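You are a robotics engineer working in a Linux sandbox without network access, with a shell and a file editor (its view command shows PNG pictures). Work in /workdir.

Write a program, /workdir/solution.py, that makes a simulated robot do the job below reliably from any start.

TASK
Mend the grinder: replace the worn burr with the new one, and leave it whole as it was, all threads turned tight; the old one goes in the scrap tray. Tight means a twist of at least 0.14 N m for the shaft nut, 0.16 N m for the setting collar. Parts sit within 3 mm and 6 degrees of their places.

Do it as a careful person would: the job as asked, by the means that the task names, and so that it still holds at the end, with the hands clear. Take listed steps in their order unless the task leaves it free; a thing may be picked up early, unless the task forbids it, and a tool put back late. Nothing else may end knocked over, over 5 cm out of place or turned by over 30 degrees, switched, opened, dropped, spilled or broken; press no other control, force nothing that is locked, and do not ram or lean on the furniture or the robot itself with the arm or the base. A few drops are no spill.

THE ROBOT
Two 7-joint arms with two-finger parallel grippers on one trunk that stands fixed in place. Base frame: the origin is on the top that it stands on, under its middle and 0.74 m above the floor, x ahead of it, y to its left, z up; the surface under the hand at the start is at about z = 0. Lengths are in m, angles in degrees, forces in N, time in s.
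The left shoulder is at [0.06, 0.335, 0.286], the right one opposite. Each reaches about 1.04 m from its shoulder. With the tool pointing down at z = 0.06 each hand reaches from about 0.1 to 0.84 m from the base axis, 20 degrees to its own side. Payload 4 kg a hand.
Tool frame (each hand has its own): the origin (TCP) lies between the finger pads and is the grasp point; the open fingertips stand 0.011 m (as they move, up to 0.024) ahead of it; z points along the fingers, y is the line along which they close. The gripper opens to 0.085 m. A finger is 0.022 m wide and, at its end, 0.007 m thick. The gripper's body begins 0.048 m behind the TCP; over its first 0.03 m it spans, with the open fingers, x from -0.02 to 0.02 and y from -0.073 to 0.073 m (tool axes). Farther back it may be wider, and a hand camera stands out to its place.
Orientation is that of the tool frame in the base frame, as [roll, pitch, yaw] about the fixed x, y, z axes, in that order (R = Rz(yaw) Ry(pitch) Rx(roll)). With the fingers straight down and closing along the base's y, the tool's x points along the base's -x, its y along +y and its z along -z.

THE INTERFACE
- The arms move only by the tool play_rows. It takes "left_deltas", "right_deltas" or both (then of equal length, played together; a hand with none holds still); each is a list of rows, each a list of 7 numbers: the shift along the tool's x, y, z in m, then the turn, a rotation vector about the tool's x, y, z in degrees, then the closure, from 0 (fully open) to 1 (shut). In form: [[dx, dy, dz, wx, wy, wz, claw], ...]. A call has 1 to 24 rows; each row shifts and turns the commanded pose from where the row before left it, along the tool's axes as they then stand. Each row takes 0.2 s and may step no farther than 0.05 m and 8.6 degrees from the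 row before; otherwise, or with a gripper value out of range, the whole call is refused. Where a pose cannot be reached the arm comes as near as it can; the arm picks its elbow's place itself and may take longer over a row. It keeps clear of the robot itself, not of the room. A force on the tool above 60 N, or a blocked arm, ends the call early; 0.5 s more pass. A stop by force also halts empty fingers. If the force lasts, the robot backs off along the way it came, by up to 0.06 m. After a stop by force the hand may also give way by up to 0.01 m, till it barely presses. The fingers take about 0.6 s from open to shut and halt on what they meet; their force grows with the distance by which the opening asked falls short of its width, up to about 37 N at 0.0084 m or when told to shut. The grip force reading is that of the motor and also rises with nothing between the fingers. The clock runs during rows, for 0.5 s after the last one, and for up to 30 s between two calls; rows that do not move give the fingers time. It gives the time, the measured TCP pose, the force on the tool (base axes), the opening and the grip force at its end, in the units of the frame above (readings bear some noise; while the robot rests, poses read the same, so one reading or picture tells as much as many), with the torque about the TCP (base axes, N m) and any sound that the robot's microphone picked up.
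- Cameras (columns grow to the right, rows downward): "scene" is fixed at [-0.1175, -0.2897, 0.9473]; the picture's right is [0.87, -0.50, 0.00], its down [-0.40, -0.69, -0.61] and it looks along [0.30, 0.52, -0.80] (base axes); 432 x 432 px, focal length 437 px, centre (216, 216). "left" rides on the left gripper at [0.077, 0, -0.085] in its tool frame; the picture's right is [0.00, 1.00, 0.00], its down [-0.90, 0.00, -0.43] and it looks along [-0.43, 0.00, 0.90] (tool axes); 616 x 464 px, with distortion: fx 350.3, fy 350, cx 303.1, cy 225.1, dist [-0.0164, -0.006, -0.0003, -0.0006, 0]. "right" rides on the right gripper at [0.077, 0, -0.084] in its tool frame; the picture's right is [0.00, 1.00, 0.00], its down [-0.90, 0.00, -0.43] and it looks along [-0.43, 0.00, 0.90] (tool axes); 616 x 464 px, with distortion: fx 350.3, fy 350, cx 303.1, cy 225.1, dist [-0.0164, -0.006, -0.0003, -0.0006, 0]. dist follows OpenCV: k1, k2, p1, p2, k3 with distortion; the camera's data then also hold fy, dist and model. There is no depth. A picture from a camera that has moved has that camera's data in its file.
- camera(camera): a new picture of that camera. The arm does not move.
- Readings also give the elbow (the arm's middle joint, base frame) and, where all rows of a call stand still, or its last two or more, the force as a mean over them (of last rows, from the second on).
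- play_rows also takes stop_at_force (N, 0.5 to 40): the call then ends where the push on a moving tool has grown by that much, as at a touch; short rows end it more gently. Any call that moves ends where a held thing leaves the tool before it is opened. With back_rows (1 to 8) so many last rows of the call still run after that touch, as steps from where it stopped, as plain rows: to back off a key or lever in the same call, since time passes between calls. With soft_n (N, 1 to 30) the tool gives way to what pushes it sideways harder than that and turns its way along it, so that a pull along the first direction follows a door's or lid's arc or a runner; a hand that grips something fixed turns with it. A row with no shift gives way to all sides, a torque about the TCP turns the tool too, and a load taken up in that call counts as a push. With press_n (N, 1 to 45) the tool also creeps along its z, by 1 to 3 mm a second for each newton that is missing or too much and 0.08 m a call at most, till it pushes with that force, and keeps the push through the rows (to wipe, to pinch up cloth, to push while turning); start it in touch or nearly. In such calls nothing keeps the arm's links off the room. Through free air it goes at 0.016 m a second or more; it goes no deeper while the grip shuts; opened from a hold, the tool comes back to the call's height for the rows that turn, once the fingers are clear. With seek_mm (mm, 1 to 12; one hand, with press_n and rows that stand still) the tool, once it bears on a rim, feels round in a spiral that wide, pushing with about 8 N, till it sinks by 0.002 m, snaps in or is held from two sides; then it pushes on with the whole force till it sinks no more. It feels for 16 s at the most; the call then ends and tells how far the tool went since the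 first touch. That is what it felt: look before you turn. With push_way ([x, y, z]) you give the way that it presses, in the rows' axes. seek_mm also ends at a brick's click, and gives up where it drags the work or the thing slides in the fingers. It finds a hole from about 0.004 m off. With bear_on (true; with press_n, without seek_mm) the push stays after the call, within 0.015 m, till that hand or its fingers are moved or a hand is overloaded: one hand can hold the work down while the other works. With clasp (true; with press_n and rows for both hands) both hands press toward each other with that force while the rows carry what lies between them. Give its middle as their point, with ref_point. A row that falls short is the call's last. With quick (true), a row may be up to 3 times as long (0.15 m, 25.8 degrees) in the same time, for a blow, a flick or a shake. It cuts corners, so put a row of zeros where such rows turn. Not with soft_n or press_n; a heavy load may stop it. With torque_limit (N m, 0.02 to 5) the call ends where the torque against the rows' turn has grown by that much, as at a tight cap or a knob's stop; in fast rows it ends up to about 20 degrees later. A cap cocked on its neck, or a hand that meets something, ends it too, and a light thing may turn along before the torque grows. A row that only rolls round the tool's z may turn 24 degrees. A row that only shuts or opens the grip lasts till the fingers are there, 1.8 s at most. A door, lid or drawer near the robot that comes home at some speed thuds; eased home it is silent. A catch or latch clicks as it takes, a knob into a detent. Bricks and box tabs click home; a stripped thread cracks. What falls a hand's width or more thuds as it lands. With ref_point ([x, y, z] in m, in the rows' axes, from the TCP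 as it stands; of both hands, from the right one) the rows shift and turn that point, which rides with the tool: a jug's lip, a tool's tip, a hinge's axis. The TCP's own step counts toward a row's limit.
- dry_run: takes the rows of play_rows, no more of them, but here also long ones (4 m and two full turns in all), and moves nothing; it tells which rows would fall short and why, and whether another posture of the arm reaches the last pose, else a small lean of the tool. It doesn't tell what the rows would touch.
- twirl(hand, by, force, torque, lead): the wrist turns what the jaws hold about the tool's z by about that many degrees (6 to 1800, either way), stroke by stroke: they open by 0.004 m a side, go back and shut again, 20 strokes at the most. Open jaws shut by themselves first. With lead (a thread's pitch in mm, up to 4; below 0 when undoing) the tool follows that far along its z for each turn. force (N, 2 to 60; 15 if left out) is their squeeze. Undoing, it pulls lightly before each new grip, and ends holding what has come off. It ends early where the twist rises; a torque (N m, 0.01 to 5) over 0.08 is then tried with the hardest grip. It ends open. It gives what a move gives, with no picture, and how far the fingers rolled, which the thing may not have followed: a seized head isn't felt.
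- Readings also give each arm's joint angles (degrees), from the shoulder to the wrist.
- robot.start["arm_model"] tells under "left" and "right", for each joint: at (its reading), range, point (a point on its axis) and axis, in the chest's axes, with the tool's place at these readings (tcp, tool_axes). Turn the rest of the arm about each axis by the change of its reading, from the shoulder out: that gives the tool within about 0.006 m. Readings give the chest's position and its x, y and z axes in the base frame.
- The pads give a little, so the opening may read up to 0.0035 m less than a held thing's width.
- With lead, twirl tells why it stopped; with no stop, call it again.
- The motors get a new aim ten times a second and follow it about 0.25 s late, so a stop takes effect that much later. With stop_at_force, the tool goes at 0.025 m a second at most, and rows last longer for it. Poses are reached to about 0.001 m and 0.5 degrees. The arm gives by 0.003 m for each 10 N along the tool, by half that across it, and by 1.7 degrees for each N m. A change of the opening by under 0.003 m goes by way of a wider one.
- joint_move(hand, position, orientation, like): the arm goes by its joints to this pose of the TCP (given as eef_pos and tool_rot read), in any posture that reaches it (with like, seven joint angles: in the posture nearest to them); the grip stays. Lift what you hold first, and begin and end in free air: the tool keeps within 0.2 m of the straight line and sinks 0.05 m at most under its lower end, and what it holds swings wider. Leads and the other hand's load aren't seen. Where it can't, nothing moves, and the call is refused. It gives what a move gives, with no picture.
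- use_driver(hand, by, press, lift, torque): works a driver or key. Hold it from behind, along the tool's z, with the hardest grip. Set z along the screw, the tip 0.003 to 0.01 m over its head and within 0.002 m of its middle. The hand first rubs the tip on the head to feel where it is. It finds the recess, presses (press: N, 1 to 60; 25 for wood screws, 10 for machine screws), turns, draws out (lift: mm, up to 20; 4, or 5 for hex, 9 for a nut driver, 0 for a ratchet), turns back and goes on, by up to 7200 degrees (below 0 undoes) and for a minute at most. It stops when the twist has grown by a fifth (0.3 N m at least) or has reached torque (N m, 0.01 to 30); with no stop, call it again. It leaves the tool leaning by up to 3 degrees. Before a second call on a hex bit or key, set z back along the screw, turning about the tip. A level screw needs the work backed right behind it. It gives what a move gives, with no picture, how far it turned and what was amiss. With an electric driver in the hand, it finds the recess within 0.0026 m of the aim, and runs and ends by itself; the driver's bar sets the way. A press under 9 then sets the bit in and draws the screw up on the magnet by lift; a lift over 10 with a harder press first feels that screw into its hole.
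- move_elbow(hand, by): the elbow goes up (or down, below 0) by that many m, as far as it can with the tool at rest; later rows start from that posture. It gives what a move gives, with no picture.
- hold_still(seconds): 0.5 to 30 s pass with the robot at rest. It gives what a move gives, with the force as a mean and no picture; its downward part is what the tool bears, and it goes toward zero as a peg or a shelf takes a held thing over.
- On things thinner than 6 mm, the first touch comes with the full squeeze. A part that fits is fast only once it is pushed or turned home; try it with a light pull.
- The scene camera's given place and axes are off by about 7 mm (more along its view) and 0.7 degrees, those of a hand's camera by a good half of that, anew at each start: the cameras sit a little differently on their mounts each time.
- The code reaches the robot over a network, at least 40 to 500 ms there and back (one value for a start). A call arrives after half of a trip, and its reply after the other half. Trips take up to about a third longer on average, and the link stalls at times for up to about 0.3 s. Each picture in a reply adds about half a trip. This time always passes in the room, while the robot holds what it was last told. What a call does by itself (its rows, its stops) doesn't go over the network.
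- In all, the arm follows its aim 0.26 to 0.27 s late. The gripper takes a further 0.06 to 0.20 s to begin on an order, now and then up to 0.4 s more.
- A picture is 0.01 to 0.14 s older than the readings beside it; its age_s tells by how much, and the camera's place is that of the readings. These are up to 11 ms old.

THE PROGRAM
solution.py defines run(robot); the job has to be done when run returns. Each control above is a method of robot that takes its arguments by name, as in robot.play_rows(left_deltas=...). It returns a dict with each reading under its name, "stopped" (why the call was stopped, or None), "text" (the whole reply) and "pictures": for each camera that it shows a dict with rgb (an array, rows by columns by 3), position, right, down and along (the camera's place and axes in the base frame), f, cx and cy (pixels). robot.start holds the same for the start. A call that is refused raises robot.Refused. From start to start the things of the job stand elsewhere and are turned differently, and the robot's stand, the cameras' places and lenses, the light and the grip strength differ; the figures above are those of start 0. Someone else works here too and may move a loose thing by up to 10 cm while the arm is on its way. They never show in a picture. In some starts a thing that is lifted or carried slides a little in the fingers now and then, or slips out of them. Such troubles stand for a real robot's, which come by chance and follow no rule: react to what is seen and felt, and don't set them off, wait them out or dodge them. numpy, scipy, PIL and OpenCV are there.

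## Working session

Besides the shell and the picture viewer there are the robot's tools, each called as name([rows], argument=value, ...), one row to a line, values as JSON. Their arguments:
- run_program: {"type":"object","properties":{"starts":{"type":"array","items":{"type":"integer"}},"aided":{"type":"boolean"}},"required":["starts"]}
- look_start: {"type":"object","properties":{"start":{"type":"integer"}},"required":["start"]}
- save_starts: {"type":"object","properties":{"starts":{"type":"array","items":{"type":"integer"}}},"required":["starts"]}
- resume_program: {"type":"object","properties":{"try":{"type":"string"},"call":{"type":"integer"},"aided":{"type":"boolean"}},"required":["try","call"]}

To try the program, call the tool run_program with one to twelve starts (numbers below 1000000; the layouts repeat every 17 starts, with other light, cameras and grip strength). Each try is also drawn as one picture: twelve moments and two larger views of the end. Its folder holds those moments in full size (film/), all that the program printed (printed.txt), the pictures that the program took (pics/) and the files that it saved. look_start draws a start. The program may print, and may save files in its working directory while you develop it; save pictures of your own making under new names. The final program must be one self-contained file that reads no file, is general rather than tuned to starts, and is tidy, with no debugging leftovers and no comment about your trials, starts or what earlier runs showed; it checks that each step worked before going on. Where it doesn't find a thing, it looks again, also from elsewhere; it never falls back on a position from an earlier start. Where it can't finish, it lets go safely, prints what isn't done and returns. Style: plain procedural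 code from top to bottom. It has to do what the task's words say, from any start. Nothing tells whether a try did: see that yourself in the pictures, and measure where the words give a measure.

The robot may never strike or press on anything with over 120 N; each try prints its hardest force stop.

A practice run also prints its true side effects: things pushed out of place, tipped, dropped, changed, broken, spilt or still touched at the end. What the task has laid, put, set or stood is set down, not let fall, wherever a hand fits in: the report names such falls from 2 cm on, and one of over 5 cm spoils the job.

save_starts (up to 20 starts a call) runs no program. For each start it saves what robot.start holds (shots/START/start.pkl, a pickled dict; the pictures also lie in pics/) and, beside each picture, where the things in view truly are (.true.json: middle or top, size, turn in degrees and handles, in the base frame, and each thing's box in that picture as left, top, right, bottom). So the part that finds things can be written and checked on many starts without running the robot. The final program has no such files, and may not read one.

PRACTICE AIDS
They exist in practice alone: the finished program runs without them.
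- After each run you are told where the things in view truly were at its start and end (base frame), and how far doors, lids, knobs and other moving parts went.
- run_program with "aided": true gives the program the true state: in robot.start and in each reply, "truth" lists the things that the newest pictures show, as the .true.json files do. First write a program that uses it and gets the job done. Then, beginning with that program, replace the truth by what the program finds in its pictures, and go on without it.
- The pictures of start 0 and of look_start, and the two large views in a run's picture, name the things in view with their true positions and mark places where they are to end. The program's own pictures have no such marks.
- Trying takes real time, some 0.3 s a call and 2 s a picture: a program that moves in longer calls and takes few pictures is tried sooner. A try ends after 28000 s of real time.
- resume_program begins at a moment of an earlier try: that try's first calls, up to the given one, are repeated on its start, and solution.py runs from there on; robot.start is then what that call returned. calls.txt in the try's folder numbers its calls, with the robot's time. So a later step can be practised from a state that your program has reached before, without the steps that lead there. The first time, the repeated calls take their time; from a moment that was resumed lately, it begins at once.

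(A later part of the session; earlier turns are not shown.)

```bash
cd /workdir && cat src/e_job.py; cat dev/wrap.py; cat dev/ev.py; cat dev/env.py
```

```text
# ---------------------------------------------------------------- gripping and carrying

def holds(thing):
    return abs(hand.reading["right_grip_width"] - thing.width) < 0.003


def check_hold():
    if hand.part and not holds(hand.part):
        hand.part = None
        raise Lost()


def go(*ends):
    """Move through free air."""
    stopped = move(*ends)
    check_hold()
    if stopped:
        raise Stuck(f"the hand was stopped on its way ({stopped})")


def feel_down(pose, force):
    """Go down to the pose or till a touch; returns how far over the pose the hand ends."""
    move(pose, stop_at_force=force)
    return measured()[0][2] - pose[2]


def grip(thing):
    set_opening(0)
    return holds(thing)


def note_hold(thing, foot):
    """The fingers have the part, which stands with its foot there, and have drawn it to their middle."""
    place, axes = measured()
    hand.part, hand.hold = thing, (axes.T @ (foot - place) * [1, 0, 1], hand.pose[4])


def release(opening):
    hand.part = None
    set_opening(opening)


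def fetch(thing):
    """Pick a part up from the mat, looking for it just before."""
    opening, room.empty = thing.width + GAP, []
    for _ in range(10):
        if thing.name not in room.loose:
            search(thing)
        foot = room.loose[thing.name][1]
        set_opening(opening)
        tree, choices = obstacles(thing.name), []
        for yaw, lean in grid(np.arange(-180, 181, 15), [LEAN, 20, 30, 0, -15, -30, -45]):
            pose = pose_for(usual_hold(thing, lean), foot, yaw)
            cost = abs(yaw - room.middle) / 1500 + 0.1 * (lean != LEAN) + abs(lean - LEAN) / 400
            choices.append((rate_pose(pose, opening, tree) + cost, pose))
        choice, way = first_route(choices)
        if way is None:
            raise Stuck(f"the hand can't get at the {thing.name}")
        go(*way)
        seen = find_part(thing, foot)
        if seen is None:
            room.empty.append(room.loose.pop(thing.name)[1])
            continue
        room.loose[thing.name] = thing, seen
        if np.linalg.norm(seen - foot) > 0.008:
            continue
        pose = choice[1] + [*(seen - foot), 0, 0]
        go(backed(pose, 0.015 + thing.height - thing.tip))
        if feel_down(pose, 4) < 0.003 and not settle(pose) and grip(thing):
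            note_hold(thing, seen)
            del room.loose[thing.name]
            return go(backed(pose, HOVER))
        release(opening)
        go(backed(pose, HOVER))
    raise Stuck(f"the {thing.name} could not be picked up")


def set_down(foot, yaw):
    """Lower the held part till it stands there, let go, and look where it is."""
    thing = hand.part
    hold_has_kept()
    pose = pose_for(hand.hold, foot, yaw)
    go(raised(pose, 0.015))
    feel_down(raised(pose, -0.008), 3)
    check_hold()
    release(thing.width + GAP)
    go(backed(pose, HOVER))
    seen = find_part(thing, foot)
    if seen is None:
        raise Lost()
    room.loose[thing.name] = thing, seen


def park(thing):
    """Stand the held part on a free spot of the mat."""
    tree, choices = obstacles(), []
    spots = CHART[::10, ::10][room.free[::10, ::10] > thing.radius + 0.02]
    for foot in spots[(spots[:, 0] > 0.08) & (spots[:, 1] < room.grinder[1])]:
        space = tree.query(foot + 0.01 * UP)[0] - thing.radius
        for yaw in room.middle + np.array([0, -30, 30, -60, 60, -90]):
            pose = pose_for(hand.hold, foot, yaw)
            if space > 0.025 and within_reach(raised(pose, 0.25)[None]):
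                cost = np.linalg.norm(foot[:2] - room.grinder) / 3 + abs(yaw - room.middle) / 500 + 2 * max(0.07 - space, 0)
                choices.append((rate_pose(pose, thing.width + GAP, tree) + cost, pose, foot))
    choice, way = first_route(choices)
    if way is None:
        raise Stuck(f"no room to stand the {thing.name}")
    go(*way)
    set_down(choice[2], choice[1][3])


def scrap(thing):
    """Stand the held part in the scrap tray, looking for the tray just before."""
    for _ in range(5):
        tree, choices = obstacles(), []
        for shift in grid([0, -0.02, 0.02], [0, -0.01, 0.01], [TRAY_FLOOR]):
            foot = flat_turn(room.tray[2]) @ shift + [*room.tray[:2], 0]
            for yaw in np.arange(-150, 91, 15):
                pose = pose_for(hand.hold, foot, yaw)
                cost = 3 * np.linalg.norm(shift[:2]) + abs(yaw - room.middle) / 1500
                choices.append((rate_pose(pose, thing.width + GAP, tree) + cost, pose, foot))
        choice, way = first_route(choices)
        if way is None:
            raise Stuck("the hand can't get into the scrap tray")
        go(*way)
        before = room.tray
        find_tray()
        if np.linalg.norm(room.tray[:2] - before[:2]) < 0.01 and np.allclose(hand.pose, way[-1]):
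            return set_down(choice[2], choice[1][3])
    raise Stuck("the scrap tray does not stay in its place")


# ---------------------------------------------------------------- working at the grinder

def work_pose(thing, yaw, rise=0.0, hold=None):
    return pose_for(hold or usual_hold(thing), np.array([*room.grinder, thing.seat + rise]), yaw)


def choose_strokes():
    """Find the yaws between which the hand can turn round the grinder's shaft."""
    tree, good = obstacles("grinder"), []
    for yaw in np.arange(-135, 31, 15):
        poses = [work_pose(thing, yaw) for thing in (NUT, COLLAR)]
        if rate_pose(poses[1], 0.085, tree) < 0.1 and reachable([raised(poses[0], 0.08), *poses]):
            good.append(yaw)
    spans = np.split(np.array(good), np.flatnonzero(np.diff(good) > 15) + 1)
    span = max(spans, key=len)
    if len(span) < 3:
        raise Stuck("the hand can't turn at the grinder")
    room.middle = (span[0] + span[-1]) / 2
    half = min((span[-1] - span[0]) / 2 - 3, 54)
    room.low, room.high = room.middle - half, room.middle + half


def reach_round(thing, yaw, rise=0.0):
    """Bring the open fingers round a part in the grinder."""
    set_opening(thing.width + (GAP if thing.width > 0.03 else GAP / 2))
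    pose = work_pose(thing, yaw, rise)
    travel(raised(pose, 0.165 - thing.seat - thing.tip))
    if feel_down(pose, 6) > 0.003 or settle(pose):
        raise Stuck(f"the fingers don't get round the {thing.name}")


def lift_out(thing, rise=0.0):
    """Lift a gripped part that lies loose in the grinder."""
    note_hold(thing, np.array([*room.grinder, thing.seat + rise]))
    clear = raised(hand.pose, CLEAR - thing.seat - rise)
    for _ in range(3):
        if not move(clear, stop_at_force=8):
            break
        check_hold()
    else:
        raise Stuck(f"the {thing.name} does not come off")
    check_hold()


def arc(thing, end, rise, step=8.0):
    """The poses that turn the hand round the shaft to that yaw, ending at that rise."""
    start = hand.pose[3]
    first = hand.pose[2] - work_pose(thing, start)[2]
    shares = np.linspace(0, 1, int(abs(end - start) / step) + 2)[1:]
    return [work_pose(thing, start + (end - start) * k, first + (rise - first) * k) for k in shares]


def regrip(thing, yaw, rise):
    """Open, turn round the shaft to that yaw and shut on the part again."""
    poses = [hand.pose, *arc(thing, yaw, rise)]
    poses += poses[-1:] * 2
    stopped = play(poses, [closure(thing.width + GAP / 2)] * (len(poses) - 1) + [1.0])
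    if stopped or not holds(thing):
        raise Stuck(f"the fingers don't find the {thing.name}")


def note_axis():
    """Fingers shut on the fixed collar lie evenly about the shaft: each such grip tells where that is."""
    place, axes = measured()
    room.felt.append([*axes[:2, 1], axes[:, 1] @ (place - COLLAR.seat * UP - (COLLAR.tip + 0.005) * UP)])
    felt = np.array(room.felt)
    if len(felt) > 1:
        axis = np.linalg.lstsq(felt[:, :2], felt[:, 2], rcond=None)[0]
        room.shift, room.grinder = room.shift + [*(axis - room.grinder), 0], axis


def unscrew(thing, rise):
    """Turn a part off its thread, stroke by stroke; the fingers end shut on it. Returns how far it has risen."""
    reach_round(thing, room.low, rise)
    turned = 360 * min(rise / thing.pitch, thing.turns)
    while turned < 2 * 360 * thing.turns:
        regrip(thing, room.low, rise)
        if thing is COLLAR and len(room.felt) < 8:
            note_axis()
        turned += room.high - room.low
        rise = thing.pitch * min(turned / 360, thing.turns)
        if play(arc(thing, room.high, rise)):
            raise Stuck(f"the {thing.name} does not turn")
        if thing is COLLAR and len(room.felt) < 8:
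            note_axis()
        if turned > 360 * (thing.turns - 0.2):
            before = measured()[0][2]
            if not move(raised(hand.pose, 0.006), stop_at_force=4) and measured()[0][2] > before + 0.004:
                return rise + measured()[0][2] - before
            move(work_pose(thing, room.high, rise))
    raise Stuck(f"the {thing.name} does not come off its thread")


def take_off(thing, rise=0.0):
    if thing.pitch:
        rise = unscrew(thing, rise)
    else:
        reach_round(thing, room.middle, rise)
        if not grip(thing):
            raise Stuck(f"the fingers don't find the {thing.name}")
    lift_out(thing, rise)


def lower_in(thing):
    """Lower the held part onto its seat or its thread's first turn, feeling for it where it catches."""
    rise = thing.pitch * thing.turns
    pose = work_pose(thing, room.middle, rise, hand.hold)
    settle(raised(pose, thing.entry))
    check_hold()
    for _ in range(4):
        over = feel_down(raised(hand.pose, pose[2] - 0.004 - hand.pose[2]), 4) - 0.004
        check_hold()
        if over < 0.002:
            release(thing.width + (GAP if thing.width > 0.03 else GAP / 2))
            return True
        play([hand.pose] * 4, press_n=6, seek_mm=4, push_way=(-hand.axes[2]).tolist())
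    go(raised(hand.pose, pose[2] + CLEAR - thing.seat - rise - hand.pose[2]))
    return False


def fit(thing):
    """Put the held part in; if it sits badly in the fingers or won't go, stand it down and grip it afresh."""
    for attempt in range(5):
        if attempt or abs(hand.hold[1] - LEAN) > 1:
            park(thing)
            fetch(thing)
        travel(work_pose(thing, room.middle, CLEAR + 0.02 - thing.seat, hand.hold))
        if (hold_has_kept() or attempt > 1) and lower_in(thing):
            return
    raise Stuck(f"the {thing.name} does not go into its place")


def screw_on(thing):
    """Turn a part down its thread till two strokes running meet the twist; returns whether it went all the way.

    Fingers that still turn on when the thread must be at its end are slipping: the lesser twist will do then."""
    turned, firm = 0.0, 0
    while firm < 2 and turned < 360 * (thing.turns + 2.5):
        rise = thing.pitch * max(thing.turns - turned / 360, 0)
        near = turned + room.high - room.low > 360 * (thing.turns - 0.3)
        sweep = min(room.high - room.low, 69 if near else 180)
        regrip(thing, room.low + sweep, rise)
        twist = thing.twists[1 if turned > 360 * (thing.turns + 1.2) else 0]
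        limit = float(np.clip(twist - hand.reading["right_torque"][2], 0.12, 0.35))
        sink = thing.pitch * sweep / 360 + (0.001 if turned < 360 else 0)
        stopped = play(arc(thing, room.low, max(rise - sink, 0), 3.0 if near else 8.0), torque_limit=limit)
        turned += room.low + sweep - hand.pose[3]
        firm = firm + 1 if stopped else 0
    set_opening(thing.width + GAP / 2)
    return firm == 2 and turned > 360 * (thing.turns - 1)


def take_again(thing):
    """Take up a part that was lost or sits badly: from the grinder if it is seen there, else from the mat."""
    print(f"the {thing.name} is not where it should be; taking it up again")
    room.loose.pop(thing.name, None)
    set_opening(thing.width + GAP / 2)
    rise = rise_on_shaft(thing)
    if rise is None:
        fetch(thing)
    else:
        take_off(thing, rise)


def take_apart(thing):
    for take in [take_off] + [take_again] * 4:
        try:
            take(thing)
            return scrap(thing) if thing is WORN_BURR else park(thing)
        except Lost:
            continue
    raise Stuck(f"the {thing.name} keeps getting lost")


def put_together(thing):
    for take in [fetch] + [take_again] * 4:
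        try:
            take(thing)
            fit(thing)
            if (not thing.pitch or screw_on(thing)) and rise_on_shaft(thing) == 0:
                return
        except Lost:
            continue
    raise Stuck(f"the {thing.name} does not stay in its place")


def let_go_safely():
    """Stand what the hand holds on the mat, or else open it where it is, and draw back."""
    try:
        if hand.part:
            park(hand.part)
    except (Stuck, Lost):
        if hand.part:
            feel_down(raised(hand.pose, 0.005 - hand.pose[2]), 3)
    release(min(hand.reading["right_grip_width"] + GAP / 2, 0.085))
    move(raised(hand.pose, max(0.25 - hand.pose[2], 0)))


def run(the_robot):
    global robot
    robot = the_robot
    hand.reading, hand.part, hand.claw, hand.pose = robot.start, None, 0.0, np.array([0, 0, 0, 180.0, 0])
    take_measured_pose()
    room.grinder, room.leaflet, room.tray, room.wall = None, None, None, np.inf
    room.loose, room.empty, room.felt, room.mount, room.shift = {}, [], [], np.zeros(6), np.zeros(3)
    steps = [(take_apart, thing) for thing in (THROAT, COLLAR, RING, NUT, WORM, WORN_BURR)]
    steps += [(put_together, thing) for thing in (NEW_BURR, WORM, NUT, RING, COLLAR, THROAT)]
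    try:
        stow_left_arm()
        survey()
        calibrate()
        while steps:
            steps[0][0](steps[0][1])
            steps.pop(0)
        go(raised(hand.pose, 0.08))
        print("the grinder is mended")
    except (Stuck, robot.Refused) as why:
        let_go_safely()
        print(f"stopped: {why}")
        print("not done: " + ", ".join(("take off the " if step is take_apart else "put on the ") + thing.name
                                       for step, thing in steps))


# ---- logging
import pickle, time, sys, traceback
SHOTS = []
LOG = open("log.txt", "w")
_print = print
def print(*a):
    _print(*a); _print(*a, file=LOG, flush=True)
class Proxy:
    def __init__(s, r): s.r, s.start, s.Refused, s.n, s.watch = r, r.start, r.Refused, 0, ''
    def __getattr__(s, name):
        def call(**kw):
            r = getattr(s.r, name)(**kw); s.n += 1
            stack = [f.name for f in traceback.extract_stack()[:-1] if f.filename == __file__ or "solution" in f.filename][2:]
            opt = {k: (len(v) if k.endswith("deltas") else v) for k, v in kw.items() if k != "push_way"}
            if name == "camera":
                SHOTS.append(dict(tag="/".join(stack[-4:]), n=s.n, watch=getattr(s, "watch", ""), pic=r["pictures"]["right"], reading={k: v for k, v in hand.reading.items() if k not in ("truth", "pictures")}, truth=r.get("truth", []), part=hand.part and hand.part.name, hold=getattr(hand, "hold", None), pose=hand.pose.copy(), mount=room.mount, shift=room.shift, mat=getattr(room, "mat", None), grinder=room.grinder))
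                _print(s.n, "/".join(stack[-4:]), "camera", [(t["name"][-6:], t.get("centre"), t["yaw"], t.get("tilt")) for t in r.get("truth", []) if t["name"] == getattr(s, "watch", "")], file=LOG, flush=True)
            elif "right_eef_pos" in r and name != "dry_run":
                tr = [(t["name"][-6:], t.get("centre"), t["yaw"], t.get("tilt")) for t in r.get("truth", []) if t["name"] == getattr(s, "watch", "")]
                _print(s.n, "/".join(stack[-4:]), *opt.values(), "t", r["t"], r["right_eef_pos"], r["right_tool_rot"], "F", r["right_contact_force"], "T", r["right_torque"][2], "w", r["right_grip_width"], (r["stopped"] or "")[:110], r.get("sound", ""), tr or "", file=LOG, flush=True)
            else:
                _print(s.n, "/".join(stack[-4:]), name, r["text"][:150].replace("\n", " ") if name == "dry_run" else "", file=LOG, flush=True)
            return r
        return call
def _watch(fn):
    def f(thing):
        robot.watch = thing.name; _print("==", fn.__name__, thing.name, "call", robot.n, "t", hand.reading["t"], file=LOG); return fn(thing)
    return f
take_apart, put_together = _watch(take_apart), _watch(put_together)
def _note(fn):
    def f(*a):
        r = fn(*a); _print("    >>", fn.__name__, np.round(r * 1.0, 4) if r is not None else None, np.round(hand.hold[0], 4) if hand.part else "", hand.hold[1] if hand.part else "", file=LOG, flush=True); return r
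    return f
find_part, hold_has_kept, rise_on_shaft, screw_on, lower_in, fit_mount, spot_part, spot_tray, spot_leaflet = map(_note, (find_part, hold_has_kept, rise_on_shaft, screw_on, lower_in, fit_mount, spot_part, spot_tray, spot_leaflet))
_run = run
def run(r):
    try: _run(Proxy(r))
    finally:
        print("end t", hand.reading["t"], "calls", robot.n, "strokes", getattr(room, "low", None), getattr(room, "high", None), "axis", room.grinder)
        pickle.dump(SHOTS, open("shots.pkl", "wb"))
import sys,re
# condensed log: events only
for d in sys.argv[1:]:
    print('####',d)
    for l in open(f'/workdir/runs/{d}/log.txt'):
        l=l.rstrip()
        if l.startswith('==') : print(l); continue
        if re.search(r'hold_has_kept 0|lower_in 0|screw_on 0|find_part None|rise_on_shaft (None|0\.0\d)|spot_part|not where|stopped:|not done',l): print(l[:150]); continue
        if 'left the tool' in l or 'lower_in/play' in l: print('  ',re.sub(r'F \[.*?\] T \S+|\(right hand\)|; the commanded.*?  ','',l)[:210])
        elif re.search(r'hold_has_kept/look|find_part/look',l) and '-v' in sys.argv: print('  ',l[:150])
import sys, glob; sys.path.insert(0, '/workdir/dev')
from data import *
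for f in sorted(glob.glob('/workdir/src/*.py')): exec(compile(open(f).read(), f, 'exec'), globals())
def truth_of(S):
    return {t['name']: t for s in S[:5] for t in s['truth']}
def draw(im, view, rims, foot, col=(0, 255, 0), turn=np.eye(3), k=1):
    for r, h, a in rims:
        for p in project(view, foot + circle(r, h) @ turn.T): cv2.circle(im, tuple(np.round((p + 0.5) * k - 0.5).astype(int).tolist()), 0, col, -1)
PARTS = {t.name: t for t in (THROAT, COLLAR, RING, NUT, WORM, WORN_BURR, NEW_BURR)}
def calibrated(pattern='0[2-9]*'):
    import os
    C = pickle.load(open('/tmp/cal.pkl', 'rb')) if os.path.exists('/tmp/cal.pkl') else {}
    RIMS = [(0.0098, 0.142, True), (0.0035, 0.142, True), (0.0268, 0.152, True)]
    for n, S in runs(pattern):
        if len(S) < 9: continue
        g = np.array([*truth_of(S)['setting collar']['centre'][:2], 0])
        if n not in C:
            room.mount = np.zeros(6); room.shift = np.zeros(3); room.grinder = g[:2]; si = []
            for s in S[:8]:
                v = view_of(s['pic']); f, score = best_foot(v, RIMS, g, 0.014)
                if score > 0.33: si.append((v, project(v, f + 0.142 * UP), score))
            room.sightings = si; fit_mount(); C[n] = room.mount, g - [*room.grinder, 0]
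            pickle.dump(C, open('/tmp/cal.pkl', 'wb'))
        room.mount, room.shift = C[n]; room.grinder = g[:2]
        yield n, S
def true_foot(s, name):
    t = [t for t in s['truth'] if t['name'] == name]
    return np.array(t[0]['centre']) - PARTS[name].height / 2 * UP if t else None
def crop(s,v,th,f,k=3,R=60,turn=np.eye(3)):
    im=cv2.resize(s['pic']['rgb'],None,fx=k,fy=k,interpolation=cv2.INTER_CUBIC)
    im=(255*(im/255)**0.7).astype('u1')
    for r, h, a in th.rims:
        for p in project(v, f + circle(r, h) @ turn.T): cv2.circle(im, tuple(np.round((p + 0.5) * k - 0.5).astype(int).tolist()), 1, (0,255,0), -1)
    c=np.round(project(v,f+th.height*0.7*UP)*k).astype(int)
    im=np.pad(im,((R*k,R*k),(R*k,R*k),(0,0)))
    return im[c[1]:c[1]+2*R*k,c[0]:c[0]+2*R*k]
def baked(v):
    v.position, v.axes = camera_of(v); return v
def unmount(): room.mount=np.zeros(6); room.shift=np.zeros(3)
def use(s):
    room.mount, room.shift, room.mat, room.grinder = s['mount'], s['shift'], s['mat'], s['grinder']
    hand.reading, hand.hold, hand.pose = s['reading'], s['hold'], s['pose']; hand.part = PARTS.get(s['part'])
    return view_of(s['pic'])
def tr(s, name):
    return next((t for t in s['truth'] if t['name'] == name), None)
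```

```bash
cd /workdir && cat dev/t_flip.py; cat /tmp/state.py; cat dev/state.py; ls runs | tail -30; ls dev
```

```text
# ---- experiment: lay each part on its side, upside down, and back; photograph
def turn_of(lie): return Rotation.from_euler("yz", np.asarray(lie)[..., [4, 3]], degrees=True).as_matrix()
def off_mat(pose, width):
    axes = axes_of(pose)
    lowest = pose[2] + axes[2, 2] * tip_ahead(width) - 0.011 * abs(axes[2, 0])
    return raised(pose, max(0.0015 - lowest, 0))
def truth(name):
    r = robot.camera(camera="right")
    return next((t for t in r["truth"] if t["name"] == name), None)
def lie_from(t, thing, heading):
    lie = np.array([0, 0, 0, heading, t["tilt"]], float)
    lie[:3] = np.array(t["centre"]) - turn_of(lie)[:, 2] * thing.height / 2
    return lie
def flip(thing, lie, spot, yaw, a, b):
    """pick at lean a, place at lean b"""
    set_opening(min(2 * thing.radius + GAP, 0.085))
    py = lie[3] if 20 < lie[4] < 160 else yaw
    pads = lie[:3] + turn_of(lie)[:, 2] * ((thing.tip + 0.005) if lie[4] < 160 else thing.height / 2)
    pose = off_mat(np.array([*(pads - axes_of([0, 0, 0, py, a])[:, 2] * (tip_ahead(thing.width) - 0.005)), py, a]), thing.width)
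    travel(backed(pose, HOVER)); truth(thing.name)
    move(backed(pose, 0.02)); feel_down(pose, 4); settle(pose); set_opening(0)
    place, axes = measured(); w = hand.reading["right_grip_width"]
    hold = axes.T @ (lie[:3] - place) * [1, 0, 1], a - lie[4]
    move(backed(pose, HOVER)); move(raised(hand.pose, 0.05))
    tilt = b - hold[1]
    low = min(h * np.cos(np.radians(tilt)) - r * abs(np.sin(np.radians(tilt))) for r, h in ((thing.radius if thing is not THROAT else 0.018, 0), (thing.rims[0][0], thing.height), (thing.width / 2, thing.tip + 0.005)))
    foot = np.array([*spot, -low])
    pose = off_mat(np.array([*(foot - axes_of([0, 0, 0, yaw, b]) @ hold[0]), yaw, b]), w)
    print("  reach", reachable([raised(pose, 0.1), pose]), "w", w, "tilt", tilt)
    move(raised(pose, 0.1)); move(raised(pose, 0.02)); truth(thing.name)
    over = feel_down(raised(pose, -0.008), 3) - 0.008
    set_opening(min(w + GAP, 0.085)); move(backed(hand.pose, HOVER)); t = truth(thing.name)
    move(raised(hand.pose, 0.08)); set_opening(0.085)
    for dyaw, up, side in ((0, 0.12, 0), (70, 0.12, 0), (-70, 0.2, 0.02)):
        move(np.array([spot[0] + side, spot[1], up, yaw + dyaw, 10])); t = truth(thing.name) or t
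    move(LOOKOUTS[1]); truth(thing.name); move(LOOKOUTS[4]); t = truth(thing.name) or t
    print("  ", thing.name, "over", round(over, 4), t)
    return lie_from(t, thing, yaw)
def run(the_robot):
    global robot
    robot = the_robot
    hand.reading, hand.part, hand.claw, hand.pose = robot.start, None, 0.0, np.array([0, 0, 0, -45.0, 0])
    take_measured_pose()
    S = STATE
    room.grinder, room.leaflet, room.tray, room.wall = np.array(S["grinder"]), np.array(S["leaflet"]), np.array(S["tray"]), S["wall"]
    room.loose, room.empty, room.felt, room.mount, room.shift, room.mat = {}, [], [], np.array(S["mount"]), np.array(S["shift"]), np.array(S["mat"])
    P = {t.name: t for t in (THROAT, COLLAR, RING, NUT, WORM, NEW_BURR)}
    room.loose = {n: (P[n], np.array(f)) for n, f in S["loose"].items()}
    room.middle = -37.5
    spot, yaw = np.array(SPOT), YAW
    for thing in (P[n] for n in WHICH):
        robot.watch = thing.name
        home = room.loose.pop(thing.name)[1]
        fetch_back = home.copy()
        room.loose[thing.name] = thing, home
        fetch(thing); travel(raised(pose_for(hand.hold, np.array([*spot, 0]), yaw), HOVER)); set_down(np.array([*spot, 0]), yaw)
        lie = np.array([*room.loose.pop(thing.name)[1], yaw, 0])
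        for k in range(2):
            lie = flip(thing, lie, spot, yaw, -50, 30)
        room.loose[thing.name] = thing, lie[:3] * [1, 1, 0]
        spot = spot + [0, 0]
        # put it back out of the way as it is
        lie2 = lie.copy(); del room.loose[thing.name]
        set_opening(min(2 * thing.radius + GAP, 0.085))
        c = lie[:3] + turn_of(lie)[:, 2] * thing.height / 2
        pose = off_mat(np.array([*(c + [0, 0, 0.004] - axes_of([0, 0, 0, yaw, 10])[:, 2] * (tip_ahead(thing.width) - 0.005)), yaw, 10]), thing.width)
        travel(raised(pose, HOVER)); feel_down(pose, 4); set_opening(0); move(raised(pose, 0.09))
        pose = pose + [*(home - c)[:2], 0, 0, 0]; pose[3] = -37.5
        move(raised(pose, 0.09)); move(raised(pose, 0.01)); feel_down(raised(pose, -0.005), 3); set_opening(min(2 * thing.radius + GAP, 0.085)); move(raised(pose, 0.09))
        print("   back", truth(thing.name))
        room.loose[thing.name] = thing, home

STATE = {'grinder': [0.16407435391788514, 0.2300268759003006], 'leaflet': [0.3085146974174083, 0.2806841572211979, -1.0], 'tray': [0.158, -0.065, -99.0], 'wall': 0.5440743539178852, 'mount': [0.004695474265733114, 0.001467455047709592, -0.0024648401885527292, -0.010382348972825358, 0.00020306901534051852, 0.0012345759598022324], 'shift': [0.00018863737408314485, 0.0009218821203425542, 0.0], 'mat': [-0.10014891624450684, 0.06260094046592712], 'loose': {'bean throat': [0.224, 0.075, 0], 'setting collar': [0.326, -0.051, 0], 'grinding ring': [0.3, -0.175, 0], 'shaft nut': [0.399, -0.15, 0], 'feed worm': [0.399, -0.001, 0], 'new burr': [0.144, 0.127, 0]}}
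# print STATE for resuming a logged run at a call
exec(open('/workdir/dev/env.py').read())
import re, json
d, call = sys.argv[1], int(sys.argv[2])
S = dict(runs(d))[d]; s = [s for s in S if s['n'] <= call][-1]
T = {}
for x in S:
    if x['n'] <= call: T.update({t['name']: t for t in x['truth']})
L = T["grinder leaflet"]; yaw = L["yaw"] + 90
st = dict(grinder=s['grinder'].tolist(), leaflet=[*(np.array(L["centre"]) - flat_turn(yaw) @ [0.0965, 0, 0])[:2].tolist(), yaw], tray=[*T['scrap']['top'][:2], T['scrap']['yaw']], wall=float(s['grinder'][0] + 0.38), mount=s['mount'].tolist(), shift=s['shift'].tolist(), mat=s['mat'].tolist(),
  loose={n: [*T[n]['centre'][:2], 0] for n in PARTS if n in T and T[n]['centre'][2] < 0.03 and n != 'worn burr'})
print('\nSTATE =', st)
026_start0
027_start106
027_start109
027_start110
027_start112
028_start110
029_start120
029_start121
029_start122
029_start124
029_start125
029_start126
029_start128
029_start130
029_start131
029_start132
029_start133
029_start134
030_start109
030_start110
030_start132
030_start200
030_start201
030_start202
031_start109
031_start110
031_start132
031_start202
031_start203
031_start204
data.py
e1.py
env.py
ev.py
lib.py
mont.py
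offline.py
parts.py
state.py
stub.py
survey_test.py
t_flip.py
t_reach.py
t_short.py
top.py
wrap.py
```

```bash
cd /workdir && grep -n "==" runs/031_start203/log.txt; awk '/== put_together shaft nut/,/== put_together setting/' runs/031_start203/log.txt | cut -c1-230
```

```text
45:== take_apart bean throat call 39 t 44.9
63:== take_apart setting collar call 54 t 63.6
102:== take_apart grinding ring call 90 t 173.3
122:== take_apart shaft nut call 107 t 199.6
177:== take_apart feed worm call 159 t 360.7
196:== take_apart worn burr call 175 t 385.2
217:== put_together new burr call 192 t 410.3
242:== put_together feed worm call 212 t 434.6
267:== put_together shaft nut call 232 t 459.7
345:== put_together grinding ring call 304 t 691.4
374:== put_together setting collar call 328 t 729.1
425:== put_together bean throat call 373 t 853.0
== put_together shaft nut call 232 t 459.7
233 put_together/fetch/set_opening/play 1 t 460.8 [0.1663, 0.2277, 0.2137] [179.9, 10.0, -37.5] F [-0.2, 0.3, -1.1] T 0.02 w 0.0409   [('ft nut', [0.399, -0.15, 0.006], -110.0, 0)]
234 fetch/first_route/route_to/reachable dry_run every row is in reach
235 fetch/go/move/play 16 t 464.7 [0.404, -0.1572, 0.0712] [179.9, 10.3, -45.2] F [0.3, 0.4, -0.5] T -0.01 w 0.0409   [('ft nut', [0.399, -0.15, 0.006], -110.0, 0)]
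236 fetch/f/find_part/look camera [('ft nut', [0.399, -0.15, 0.006], -110.0, 0)]
    >> find_part [ 0.3986 -0.1496  0.    ]  
237 fetch/go/move/play 1 t 465.8 [0.4033, -0.1541, 0.0508] [179.9, 10.2, -45.2] F [0.1, -0.3, 1.0] T 0.02 w 0.0409   [('ft nut', [0.399, -0.15, 0.006], -110.0, 0)]
238 fetch/feel_down/move/play 1 4 t 467.5 [0.4002, -0.1517, 0.0288] [179.9, 9.8, -45.2] F [0.2, 0.5, -0.3] T -0.01 w 0.0409   [('ft nut', [0.399, -0.15, 0.006], -110.0, 0)]
239 fetch/settle/move/play 1 t 468.2 [0.4014, -0.1525, 0.0278] [179.9, 9.8, -45.2] F [-0.5, 0.3, 0.5] T 0.0 w 0.0409   [('ft nut', [0.399, -0.15, 0.006], -110.0, 0)]
240 fetch/grip/set_opening/play 1 t 469.0 [0.4014, -0.1525, 0.0277] [179.9, 9.8, -45.2] F [0.6, 0.0, -0.8] T 0.01 w 0.0196   [('ft nut', [0.399, -0.15, 0.006], -111.0, 0)]
241 fetch/go/move/play 2 t 470.0 [0.4071, -0.1564, 0.0706] [180.0, 10.1, -44.7] F [-0.1, -0.2, 0.4] T 0.0 w 0.0196   [('ft nut', [0.404, -0.154, 0.049], -110.0, 0)]
242 fit/travel/route_to/reachable dry_run every row is in reach
243 travel/go/move/play 24 t 475.6 [0.1677, 0.2266, 0.2087] [-179.9, 10.0, -37.3] F [0.7, 0.2, 0.0] T -0.04 w 0.0196   [('ft nut', [0.165, 0.229, 0.187], -103.0, 0)]
244 travel/go/move/play 1 t 476.4 [0.1676, 0.2263, 0.2087] [-179.9, 10.0, -37.3] F [0.9, 0.1, 0.4] T 0.04 w 0.0196   [('ft nut', [0.165, 0.229, 0.187], -103.0, 0)]
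245 fit/f/hold_has_kept/look camera [('ft nut', [0.165, 0.229, 0.187], -103.0, 0)]
    >> hold_has_kept 1.0 [ 0.0007 -0.      0.028 ] 10.0
246 lower_in/settle/move/play 2 t 477.5 [0.1669, 0.2278, 0.1739] [-179.8, 10.0, -37.3] F [0.5, -0.4, 0.2] T -0.01 w 0.0196   [('ft nut', [0.164, 0.23, 0.152], -103.0, 0)]
247 lower_in/settle/move/play 1 t 478.3 [0.1668, 0.2274, 0.1737] [-179.9, 10.0, -37.3] F [0.5, 0.6, -0.7] T -0.02 w 0.0196   [('ft nut', [0.164, 0.23, 0.152], -103.0, 0)]
248 lower_in/settle/move/play 1 t 479.1 [0.1675, 0.2281, 0.1723] [-179.9, 10.0, -37.8] F [0.3, -0.3, -1.1] T 0.01 w 0.0196   [('ft nut', [0.164, 0.23, 0.151], -103.0, 0)]
249 lower_in/feel_down/move/play 1 4 t 480.4 [0.1666, 0.2281, 0.1622] [-179.9, 10.0, -37.8] F [-0.6, 0.6, -2.1] T 0.03 w 0.0189 stopped in row 1 (right hand): the force on the tool changed by as much as was asked; the commanded po
250 lower_in/release/set_opening/play 1 t 481.7 [0.1675, 0.2275, 0.1631] [-179.9, 10.1, -37.8] F [-0.6, -0.4, 0.2] T 0.01 w 0.0302   [('ft nut', [0.164, 0.23, 0.14], -110.0, 0)]
    >> lower_in 1.0  
251 f/screw_on/regrip/play 10 t 484.7 [0.1676, 0.2309, 0.162] [-179.9, 10.0, 16.8] F [0.1, 2.3, 0.0] T 0.0 w 0.0201   [('ft nut', [0.164, 0.23, 0.14], -110.0, 0)]
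252 put_together/f/screw_on/play 14 0.22 t 488.1 [0.1638, 0.2264, 0.1615] [179.9, 10.2, -91.5] F [1.2, 2.6, -0.5] T 0.01 w 0.0201   [('ft nut', [0.164, 0.23, 0.14], 143.0, 0)]
253 f/screw_on/regrip/play 17 t 492.7 [0.1684, 0.2314, 0.1628] [179.9, 10.1, 16.5] F [-0.4, -1.0, 0.2] T 0.05 w 0.0201   [('ft nut', [0.164, 0.23, 0.14], 143.0, 0)]
254 put_together/f/screw_on/play 14 0.16999999999999998 t 496.1 [0.1638, 0.2256, 0.1624] [-179.9, 10.1, -91.8] F [0.8, 0.5, 3.4] T 0.02 w 0.0201   [('ft nut', [0.164, 0.23, 0.14], 35.0, 0)]
255 f/screw_on/regrip/play 17 t 500.6 [0.1688, 0.2315, 0.1618] [-180.0, 10.0, 16.7] F [-0.6, 3.0, -0.4] T 0.03 w 0.0201   [('ft nut', [0.164, 0.23, 0.14], 35.0, 0)]
256 put_together/f/screw_on/play 14 0.19 t 504.0 [0.1639, 0.2251, 0.1619] [180.0, 10.0, -91.3] F [-1.8, -0.1, 2.0] T 0.03 w 0.0201   [('ft nut', [0.164, 0.23, 0.139], -72.0, 0)]
257 f/screw_on/regrip/play 17 t 508.7 [0.1683, 0.2311, 0.1617] [180.0, 10.1, 16.8] F [1.1, 2.3, 1.0] T 0.02 w 0.0201   [('ft nut', [0.164, 0.23, 0.139], -72.0, 0)]
258 put_together/f/screw_on/play 14 0.2 t 512.0 [0.1641, 0.2257, 0.1611] [179.6, 9.8, -91.6] F [-3.3, -1.3, 2.4] T 0.01 w 0.0201   [('ft nut', [0.164, 0.23, 0.139], -179.0, 0)]
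259 f/screw_on/regrip/play 17 t 516.9 [0.168, 0.2312, 0.1622] [-179.9, 9.9, 16.8] F [-0.9, 2.4, -0.2] T 0.03 w 0.0201   [('ft nut', [0.164, 0.23, 0.139], -179.0, 0)]
260 put_together/f/screw_on/play 14 0.19 t 520.3 [0.1641, 0.2259, 0.1614] [180.0, 10.1, -91.4] F [-2.1, 0.2, -0.2] T 0.02 w 0.0201   [('ft nut', [0.164, 0.23, 0.139], 73.0, 0)]
261 f/screw_on/regrip/play 17 t 524.8 [0.1679, 0.2309, 0.1607] [-179.8, 10.1, 16.7] F [0.4, 3.7, 0.1] T 0.02 w 0.0201   [('ft nut', [0.164, 0.23, 0.139], 73.0, 0)]
262 put_together/f/screw_on/play 14 0.2 t 528.2 [0.1637, 0.226, 0.1607] [-179.9, 10.1, -91.8] F [-1.9, 2.2, -0.1] T -0.04 w 0.0201   [('ft nut', [0.164, 0.23, 0.139], -34.0, 0)]
263 f/screw_on/regrip/play 17 t 532.6 [0.169, 0.2314, 0.1614] [180.0, 9.9, 16.7] F [0.4, 2.8, -0.3] T 0.0 w 0.0201   [('ft nut', [0.164, 0.23, 0.139], -34.0, 0)]
264 put_together/f/screw_on/play 14 0.22 t 536.0 [0.1639, 0.2252, 0.1611] [179.8, 10.0, -91.9] F [-1.9, 1.0, 0.2] T 0.03 w 0.0201   [('ft nut', [0.164, 0.23, 0.138], -141.0, 0)]
265 f/screw_on/regrip/play 17 t 540.4 [0.168, 0.231, 0.1613] [-179.8, 10.0, 16.7] F [0.1, 3.2, -0.1] T -0.01 w 0.0201   [('ft nut', [0.164, 0.23, 0.138], -141.0, 0)]
266 put_together/f/screw_on/play 14 0.23 t 543.8 [0.164, 0.2261, 0.1606] [179.9, 9.9, -91.6] F [-2.3, -1.4, 1.1] T 0.0 w 0.0201   [('ft nut', [0.164, 0.23, 0.138], 113.0, 0)]
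267 f/screw_on/regrip/play 17 t 548.3 [0.1693, 0.2317, 0.1602] [179.8, 10.1, 16.5] F [0.1, 2.5, 0.6] T -0.01 w 0.0201   [('ft nut', [0.164, 0.23, 0.138], 113.0, 0)]
268 put_together/f/screw_on/play 14 0.23 t 552.5 [0.1638, 0.225, 0.1598] [179.8, 9.8, -91.5] F [-0.8, -2.2, -1.9] T -0.04 w 0.0192   [('ft nut', [0.164, 0.23, 0.138], 15.0, 0)]
269 f/screw_on/regrip/play 17 t 556.9 [0.1687, 0.2312, 0.1622] [-179.7, 9.8, 16.8] F [-0.3, 2.6, 0.4] T -0.01 w 0.0192   [('ft nut', [0.164, 0.23, 0.138], 16.0, 0)]
270 put_together/f/screw_on/play 14 0.23 t 560.3 [0.1639, 0.2252, 0.1613] [-180.0, 10.2, -91.6] F [-3.6, 0.3, 0.8] T 0.0 w 0.019   [('ft nut', [0.164, 0.23, 0.137], -91.0, 0)]
271 f/screw_on/regrip/play 17 t 564.9 [0.169, 0.2316, 0.1602] [179.8, 9.9, 16.5] F [0.9, 2.5, 0.8] T -0.01 w 0.019   [('ft nut', [0.164, 0.23, 0.137], -92.0, 0)]
272 put_together/f/screw_on/play 14 0.23 t 568.3 [0.1639, 0.2248, 0.16] [-179.9, 9.8, -91.8] F [-0.4, -2.5, 1.1] T 0.02 w 0.019   [('ft nut', [0.164, 0.23, 0.137], 160.0, 0)]
273 f/screw_on/regrip/play 17 t 573.0 [0.1681, 0.2314, 0.1599] [-179.9, 9.9, 16.5] F [-0.8, 2.4, -0.4] T -0.02 w 0.019   [('ft nut', [0.164, 0.23, 0.137], 160.0, 0)]
274 put_together/f/screw_on/play 14 0.24 t 576.3 [0.1639, 0.2252, 0.1592] [-180.0, 10.2, -91.7] F [-3.1, 1.5, -0.3] T 0.03 w 0.019   [('ft nut', [0.164, 0.23, 0.137], 53.0, 0)]
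275 f/screw_on/regrip/play 17 t 580.8 [0.1684, 0.2314, 0.1596] [-179.8, 9.8, 16.7] F [0.7, 3.4, -0.3] T 0.0 w 0.0186   [('ft nut', [0.164, 0.23, 0.137], 53.0, 0)]
276 put_together/f/screw_on/play 14 0.22 t 584.2 [0.1639, 0.2252, 0.1591] [-179.9, 9.9, -91.5] F [-0.9, 1.1, -0.1] T 0.03 w 0.0186   [('ft nut', [0.164, 0.23, 0.137], -55.0, 0)]
277 f/screw_on/regrip/play 17 t 588.9 [0.1687, 0.2311, 0.1582] [-179.7, 10.1, 16.7] F [-0.1, 2.4, 0.0] T -0.04 w 0.0186   [('ft nut', [0.164, 0.23, 0.137], -55.0, 0)]
278 put_together/f/screw_on/play 14 0.26 t 592.2 [0.1639, 0.2253, 0.1578] [179.7, 9.7, -91.5] F [-2.8, -0.9, -0.3] T 0.01 w 0.0186   [('ft nut', [0.164, 0.23, 0.136], -163.0, 0)]
279 f/screw_on/regrip/play 17 t 596.8 [0.1685, 0.2312, 0.159] [180.0, 9.7, 16.7] F [-0.2, 3.3, 0.2] T -0.01 w 0.0194   [('ft nut', [0.164, 0.23, 0.136], -162.0, 0)]
280 put_together/f/screw_on/play 14 0.23 t 600.2 [0.164, 0.2252, 0.1587] [179.9, 10.0, -91.5] F [-3.3, -1.5, -0.3] T -0.03 w 0.0194   [('ft nut', [0.164, 0.23, 0.136], 90.0, 0)]
281 f/screw_on/regrip/play 12 t 604.0 [0.1679, 0.2283, 0.1585] [-179.9, 10.0, -22.7] F [2.7, 0.4, -0.3] T 0.03 w 0.0194   [('ft nut', [0.164, 0.23, 0.136], 89.0, 0)]
282 put_together/f/screw_on/play 24 0.19 t 610.1 [0.1638, 0.226, 0.1584] [-179.8, 9.8, -91.2] F [0.7, -0.7, 0.4] T -0.02 w 0.0194   [('ft nut', [0.164, 0.23, 0.136], 19.0, 0)]
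283 f/screw_on/regrip/play 12 t 613.6 [0.1671, 0.2286, 0.1577] [-179.8, 10.2, -22.6] F [0.4, 1.2, 0.2] T 0.02 w 0.0196   [('ft nut', [0.164, 0.23, 0.136], 18.0, 0)]
284 put_together/f/screw_on/play 24 0.2 t 621.0 [0.1639, 0.2253, 0.1574] [-179.8, 10.1, -91.3] F [1.1, 3.1, 1.8] T 0.11 w 0.0196   [('ft nut', [0.164, 0.23, 0.136], -48.0, 0)]
285 f/screw_on/regrip/play 12 t 624.8 [0.1665, 0.2289, 0.1579] [-179.8, 9.9, -22.5] F [1.0, 3.1, 0.4] T 0.05 w 0.0196   [('ft nut', [0.164, 0.23, 0.136], -48.0, 0)]
286 put_together/f/screw_on/play 24 0.16999999999999998 t 631.4 [0.1639, 0.2253, 0.1577] [-179.8, 10.1, -91.1] F [2.4, -1.2, -0.1] T 0.15 w 0.0196   [('ft nut', [0.164, 0.23, 0.136], -50.0, 0)]
287 f/screw_on/regrip/play 12 t 634.9 [0.1673, 0.2286, 0.1576] [-179.7, 9.8, -22.3] F [1.0, 3.3, -0.8] T -0.01 w 0.0196   [('ft nut', [0.164, 0.23, 0.136], -50.0, 0)]
288 put_together/f/screw_on/play 24 0.23 t 641.0 [0.1637, 0.2247, 0.157] [-179.7, 10.0, -91.3] F [3.5, -0.9, 0.0] T 0.14 w 0.0191   [('ft nut', [0.164, 0.23, 0.136], -51.0, 0)]
289 f/screw_on/regrip/play 12 t 644.7 [0.1673, 0.2288, 0.1579] [-179.9, 10.1, -22.3] F [1.1, 3.2, 0.6] T 0.03 w 0.0196   [('ft nut', [0.164, 0.23, 0.136], -51.0, 0)]
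290 put_together/f/screw_on/play 24 0.19 t 651.3 [0.1639, 0.2252, 0.1577] [-180.0, 10.2, -91.1] F [2.8, 1.6, -0.1] T 0.16 w 0.0191   [('ft nut', [0.164, 0.23, 0.136], -53.0, 0)]
291 f/screw_on/regrip/play 12 t 654.9 [0.1666, 0.2289, 0.1577] [-179.9, 9.9, -22.4] F [0.5, 3.7, 0.1] T -0.03 w 0.0197   [('ft nut', [0.164, 0.23, 0.136], -53.0, 0)]
292 put_together/f/screw_on/play 24 0.25 t 661.1 [0.1639, 0.2256, 0.1577] [179.9, 9.9, -91.3] F [2.3, -0.1, -0.4] T 0.1 w 0.0191   [('ft nut', [0.164, 0.23, 0.136], -54.0, 0)]
293 f/screw_on/regrip/play 12 t 664.6 [0.1661, 0.2289, 0.158] [-179.6, 9.9, -22.3] F [0.3, 3.8, 0.1] T 0.01 w 0.0191   [('ft nut', [0.164, 0.23, 0.136], -54.0, 0)]
294 put_together/f/screw_on/play 24 0.21 t 671.6 [0.1637, 0.2255, 0.1575] [-179.7, 9.9, -91.4] F [4.4, 1.6, 0.1] T 0.11 w 0.0191   [('ft nut', [0.164, 0.23, 0.136], -55.0, 0)]
295 f/screw_on/regrip/play 12 t 675.1 [0.1667, 0.2288, 0.1577] [-179.8, 10.0, -22.4] F [0.7, 3.3, 0.1] T 0.06 w 0.0191   [('ft nut', [0.164, 0.23, 0.136], -55.0, 0)]
296 put_together/f/screw_on/play 24 0.16 t 681.3 [0.1638, 0.2251, 0.1575] [-179.8, 9.9, -91.4] F [2.7, 1.7, 0.2] T 0.07 w 0.0186   [('ft nut', [0.164, 0.23, 0.136], -56.0, 0)]
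297 f/screw_on/regrip/play 12 t 684.9 [0.1659, 0.2291, 0.1584] [-179.8, 10.1, -22.3] F [1.2, 4.2, -1.0] T 0.09 w 0.0193   [('ft nut', [0.164, 0.23, 0.136], -56.0, 0)]
298 put_together/f/screw_on/play 24 0.13 t 685.8 [0.1662, 0.229, 0.1583] [-179.9, 10.3, -22.8] F [0.9, -0.6, -1.2] T 0.0 w 0.0193 stopped in row 2 (right hand): the torque grew by the amount asked; the commanded pose is now the me
299 f/screw_on/regrip/play 4 t 687.4 [0.1669, 0.2287, 0.1584] [-179.9, 9.8, -22.8] F [-0.5, 1.2, 0.4] T 0.03 w 0.0193   [('ft nut', [0.164, 0.23, 0.136], -56.0, 0)]
300 put_together/f/screw_on/play 24 0.19 t 688.4 [0.1673, 0.2284, 0.1582] [-179.9, 9.9, -24.3] F [0.4, 0.3, 0.3] T 0.04 w 0.0193 stopped in row 3 (right hand): the torque grew by the amount asked; the commanded pose is now the mea
301 f/screw_on/set_opening/play 1 t 689.7 [0.1665, 0.2289, 0.1581] [-179.9, 9.8, -24.3] F [0.0, -0.5, -0.5] T 0.02 w 0.0305   [('ft nut', [0.164, 0.23, 0.136], -56.0, 0)]
    >> screw_on 1.0  
302 rise_on_shaft/travel/route_to/reachable dry_run every row is in reach
303 travel/go/move/play 5 t 691.4 [0.1664, 0.2276, 0.2155] [-179.8, 9.9, -37.2] F [-0.3, -1.0, -0.2] T 0.0 w 0.0305   [('ft nut', [0.164, 0.23, 0.136], -56.0, 0)]
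304 put_together/f/rise_on_shaft/look camera [('ft nut', [0.164, 0.23, 0.136], -56.0, 0)]
    >> rise_on_shaft 0.0  
== put_together grinding ring call 304 t 691.4
305 put_together/fetch/set_opening/play 1 t 692.9 [0.1665, 0.2276, 0.2142] [-179.8, 9.9, -37.2] F [0.7, 0.1, 0.6] T 0.0 w 0.0641   
306 fetch/first_route/route_to/reachable dry_run every row is in reach
307 fetch/go/move/play 15 t 696.7 [0.3058, -0.1832, 0.0779] [179.8, 10.1, -45.1] F [0.9, -0.2, 0.7] T -0.03 w 0.0641   
308 fetch/f/find_part/look camera [('g ring', [0.3, -0.175, 0.014], -91.0, 0)]
    >> find_part [ 0.3002 -0.1746  0.    ]  
309 fetch/go/move/play 1 t 697.6 [0.3062, -0.1808, 0.064] [179.8, 10.1, -45.1] F [-0.4, 0.0, -1.0] T 0.0 w 0.0641   [('g ring', [0.3, -0.175, 0.014], -91.0, 0)]
310 fetch/feel_down/move/play 1 4 t 699.4 [0.3026, -0.1764, 0.0376] [179.7, 10.1, -45.1] F [-0.4, 0.6, 0.3] T 0.04 w 0.0641   [('g ring', [0.3, -0.175, 0.014], -91.0, 0)]
311 fetch/settle/move/play 1 t 700.2 [0.3018, -0.1767, 0.0364] [-179.7, 10.1, -45.0] F [0.3, 1.4, 0.3] T -0.02 w 0.0641   [('g ring', [0.3, -0.175, 0.014], -91.0, 0)]
312 fetch/settle/move/play 1 t 701.0 [0.3017, -0.1768, 0.0365] [-179.7, 10.1, -45.0] F [0.9, -0.4, 1.5] T -0.01 w 0.0641   [('g ring', [0.3, -0.175, 0.014], -91.0, 0)]
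313 fetch/settle/move/play 1 t 701.7 [0.3023, -0.1765, 0.0355] [179.7, 10.1, -45.1] F [-0.4, -0.9, -0.1] T -0.02 w 0.0641   [('g ring', [0.3, -0.175, 0.014], -91.0, 0)]
314 fetch/grip/set_opening/play 1 t 703.1 [0.3022, -0.1768, 0.0364] [-180.0, 9.7, -44.9] F [-0.7, 0.3, 0.6] T 0.01 w 0.0437   [('g ring', [0.3, -0.175, 0.014], -92.0, 0)]
315 fetch/go/move/play 2 t 704.0 [0.3074, -0.1834, 0.0805] [-179.9, 9.7, -45.0] F [-0.2, 1.2, -2.1] T -0.02 w 0.0437   [('g ring', [0.306, -0.181, 0.058], -92.0, 0)]
316 fit/travel/route_to/reachable dry_run every row is in reach
317 travel/go/move/play 24 t 709.9 [0.1649, 0.2285, 0.219] [-180.0, 10.0, -37.5] F [0.2, 0.6, -2.7] T -0.03 w 0.0437   [('g ring', [0.163, 0.23, 0.197], -84.0, 0)]
318 travel/go/move/play 1 t 710.7 [0.1666, 0.2287, 0.2157] [-180.0, 10.0, -37.6] F [-0.1, -0.3, -1.5] T -0.03 w 0.0437   [('g ring', [0.164, 0.23, 0.193], -84.0, 0)]
319 fit/f/hold_has_kept/look camera [('g ring', [0.164, 0.23, 0.193], -84.0, 0)]
    >> hold_has_kept 1.0 [ 0.0032 -0.      0.0364] 10.0
320 lower_in/settle/move/play 3 t 712.0 [0.1673, 0.2288, 0.1597] [-180.0, 10.0, -37.5] F [-0.1, 0.6, -1.9] T -0.02 w 0.0437   [('g ring', [0.165, 0.231, 0.137], -84.0, 0)]
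321 lower_in/settle/move/play 1 t 712.8 [0.1675, 0.2292, 0.1579] [-180.0, 10.0, -37.5] F [0.0, 0.2, -1.9] T 0.0 w 0.0437   [('g ring', [0.165, 0.231, 0.136], -84.0, 0)]
322 lower_in/settle/move/play 1 t 713.6 [0.167, 0.2282, 0.1587] [-180.0, 10.0, -37.5] F [-0.2, 0.9, -1.3] T -0.01 w 0.0437   [('g ring', [0.165, 0.23, 0.136], -84.0, 0)]
323 lower_in/feel_down/move/play 2 4 t 715.5 [0.1667, 0.2287, 0.1355] [179.9, 9.9, -37.6] F [-1.0, -0.3, -1.4] T -0.02 w 0.0437 stopped in row 2 (right hand): the force on the tool changed by as much as was asked; the commanded po
324 fit/f/lower_in/play 4 6 4 t 725.4 [0.1665, 0.2289, 0.1277] [-179.7, 10.2, -36.9] F [-0.8, 0.1, 0.3] T 0.01 w 0.0437 stopped in row 4 (right hand): it sank and bears again, or is held from two sides; the commanded pose is now t
325 lower_in/feel_down/move/play 1 4 t 726.5 [0.1665, 0.2289, 0.1277] [-179.7, 10.2, -36.9] F [-1.6, -0.9, -0.3] T -0.01 w 0.0437 stopped in row 1 (right hand): the force on the tool changed by as much as was asked; the commanded 
326 lower_in/release/set_opening/play 1 t 727.9 [0.1665, 0.2289, 0.1276] [-179.7, 10.2, -36.9] F [0.9, 0.0, -0.6] T -0.01 w 0.0644   [('g ring', [0.165, 0.23, 0.106], -84.0, 0)]
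    >> lower_in 1.0  
327 travel/go/move/play 3 t 729.1 [0.1681, 0.2281, 0.2134] [179.8, 9.8, -37.6] F [-1.4, -0.2, -0.3] T 0.0 w 0.0644   [('g ring', [0.165, 0.23, 0.106], -84.0, 0)]
328 put_together/f/rise_on_shaft/look camera [('g ring', [0.165, 0.23, 0.106], -84.0, 0)]
    >> rise_on_shaft 0.0  
== put_together setting collar call 328 t 729.1
```

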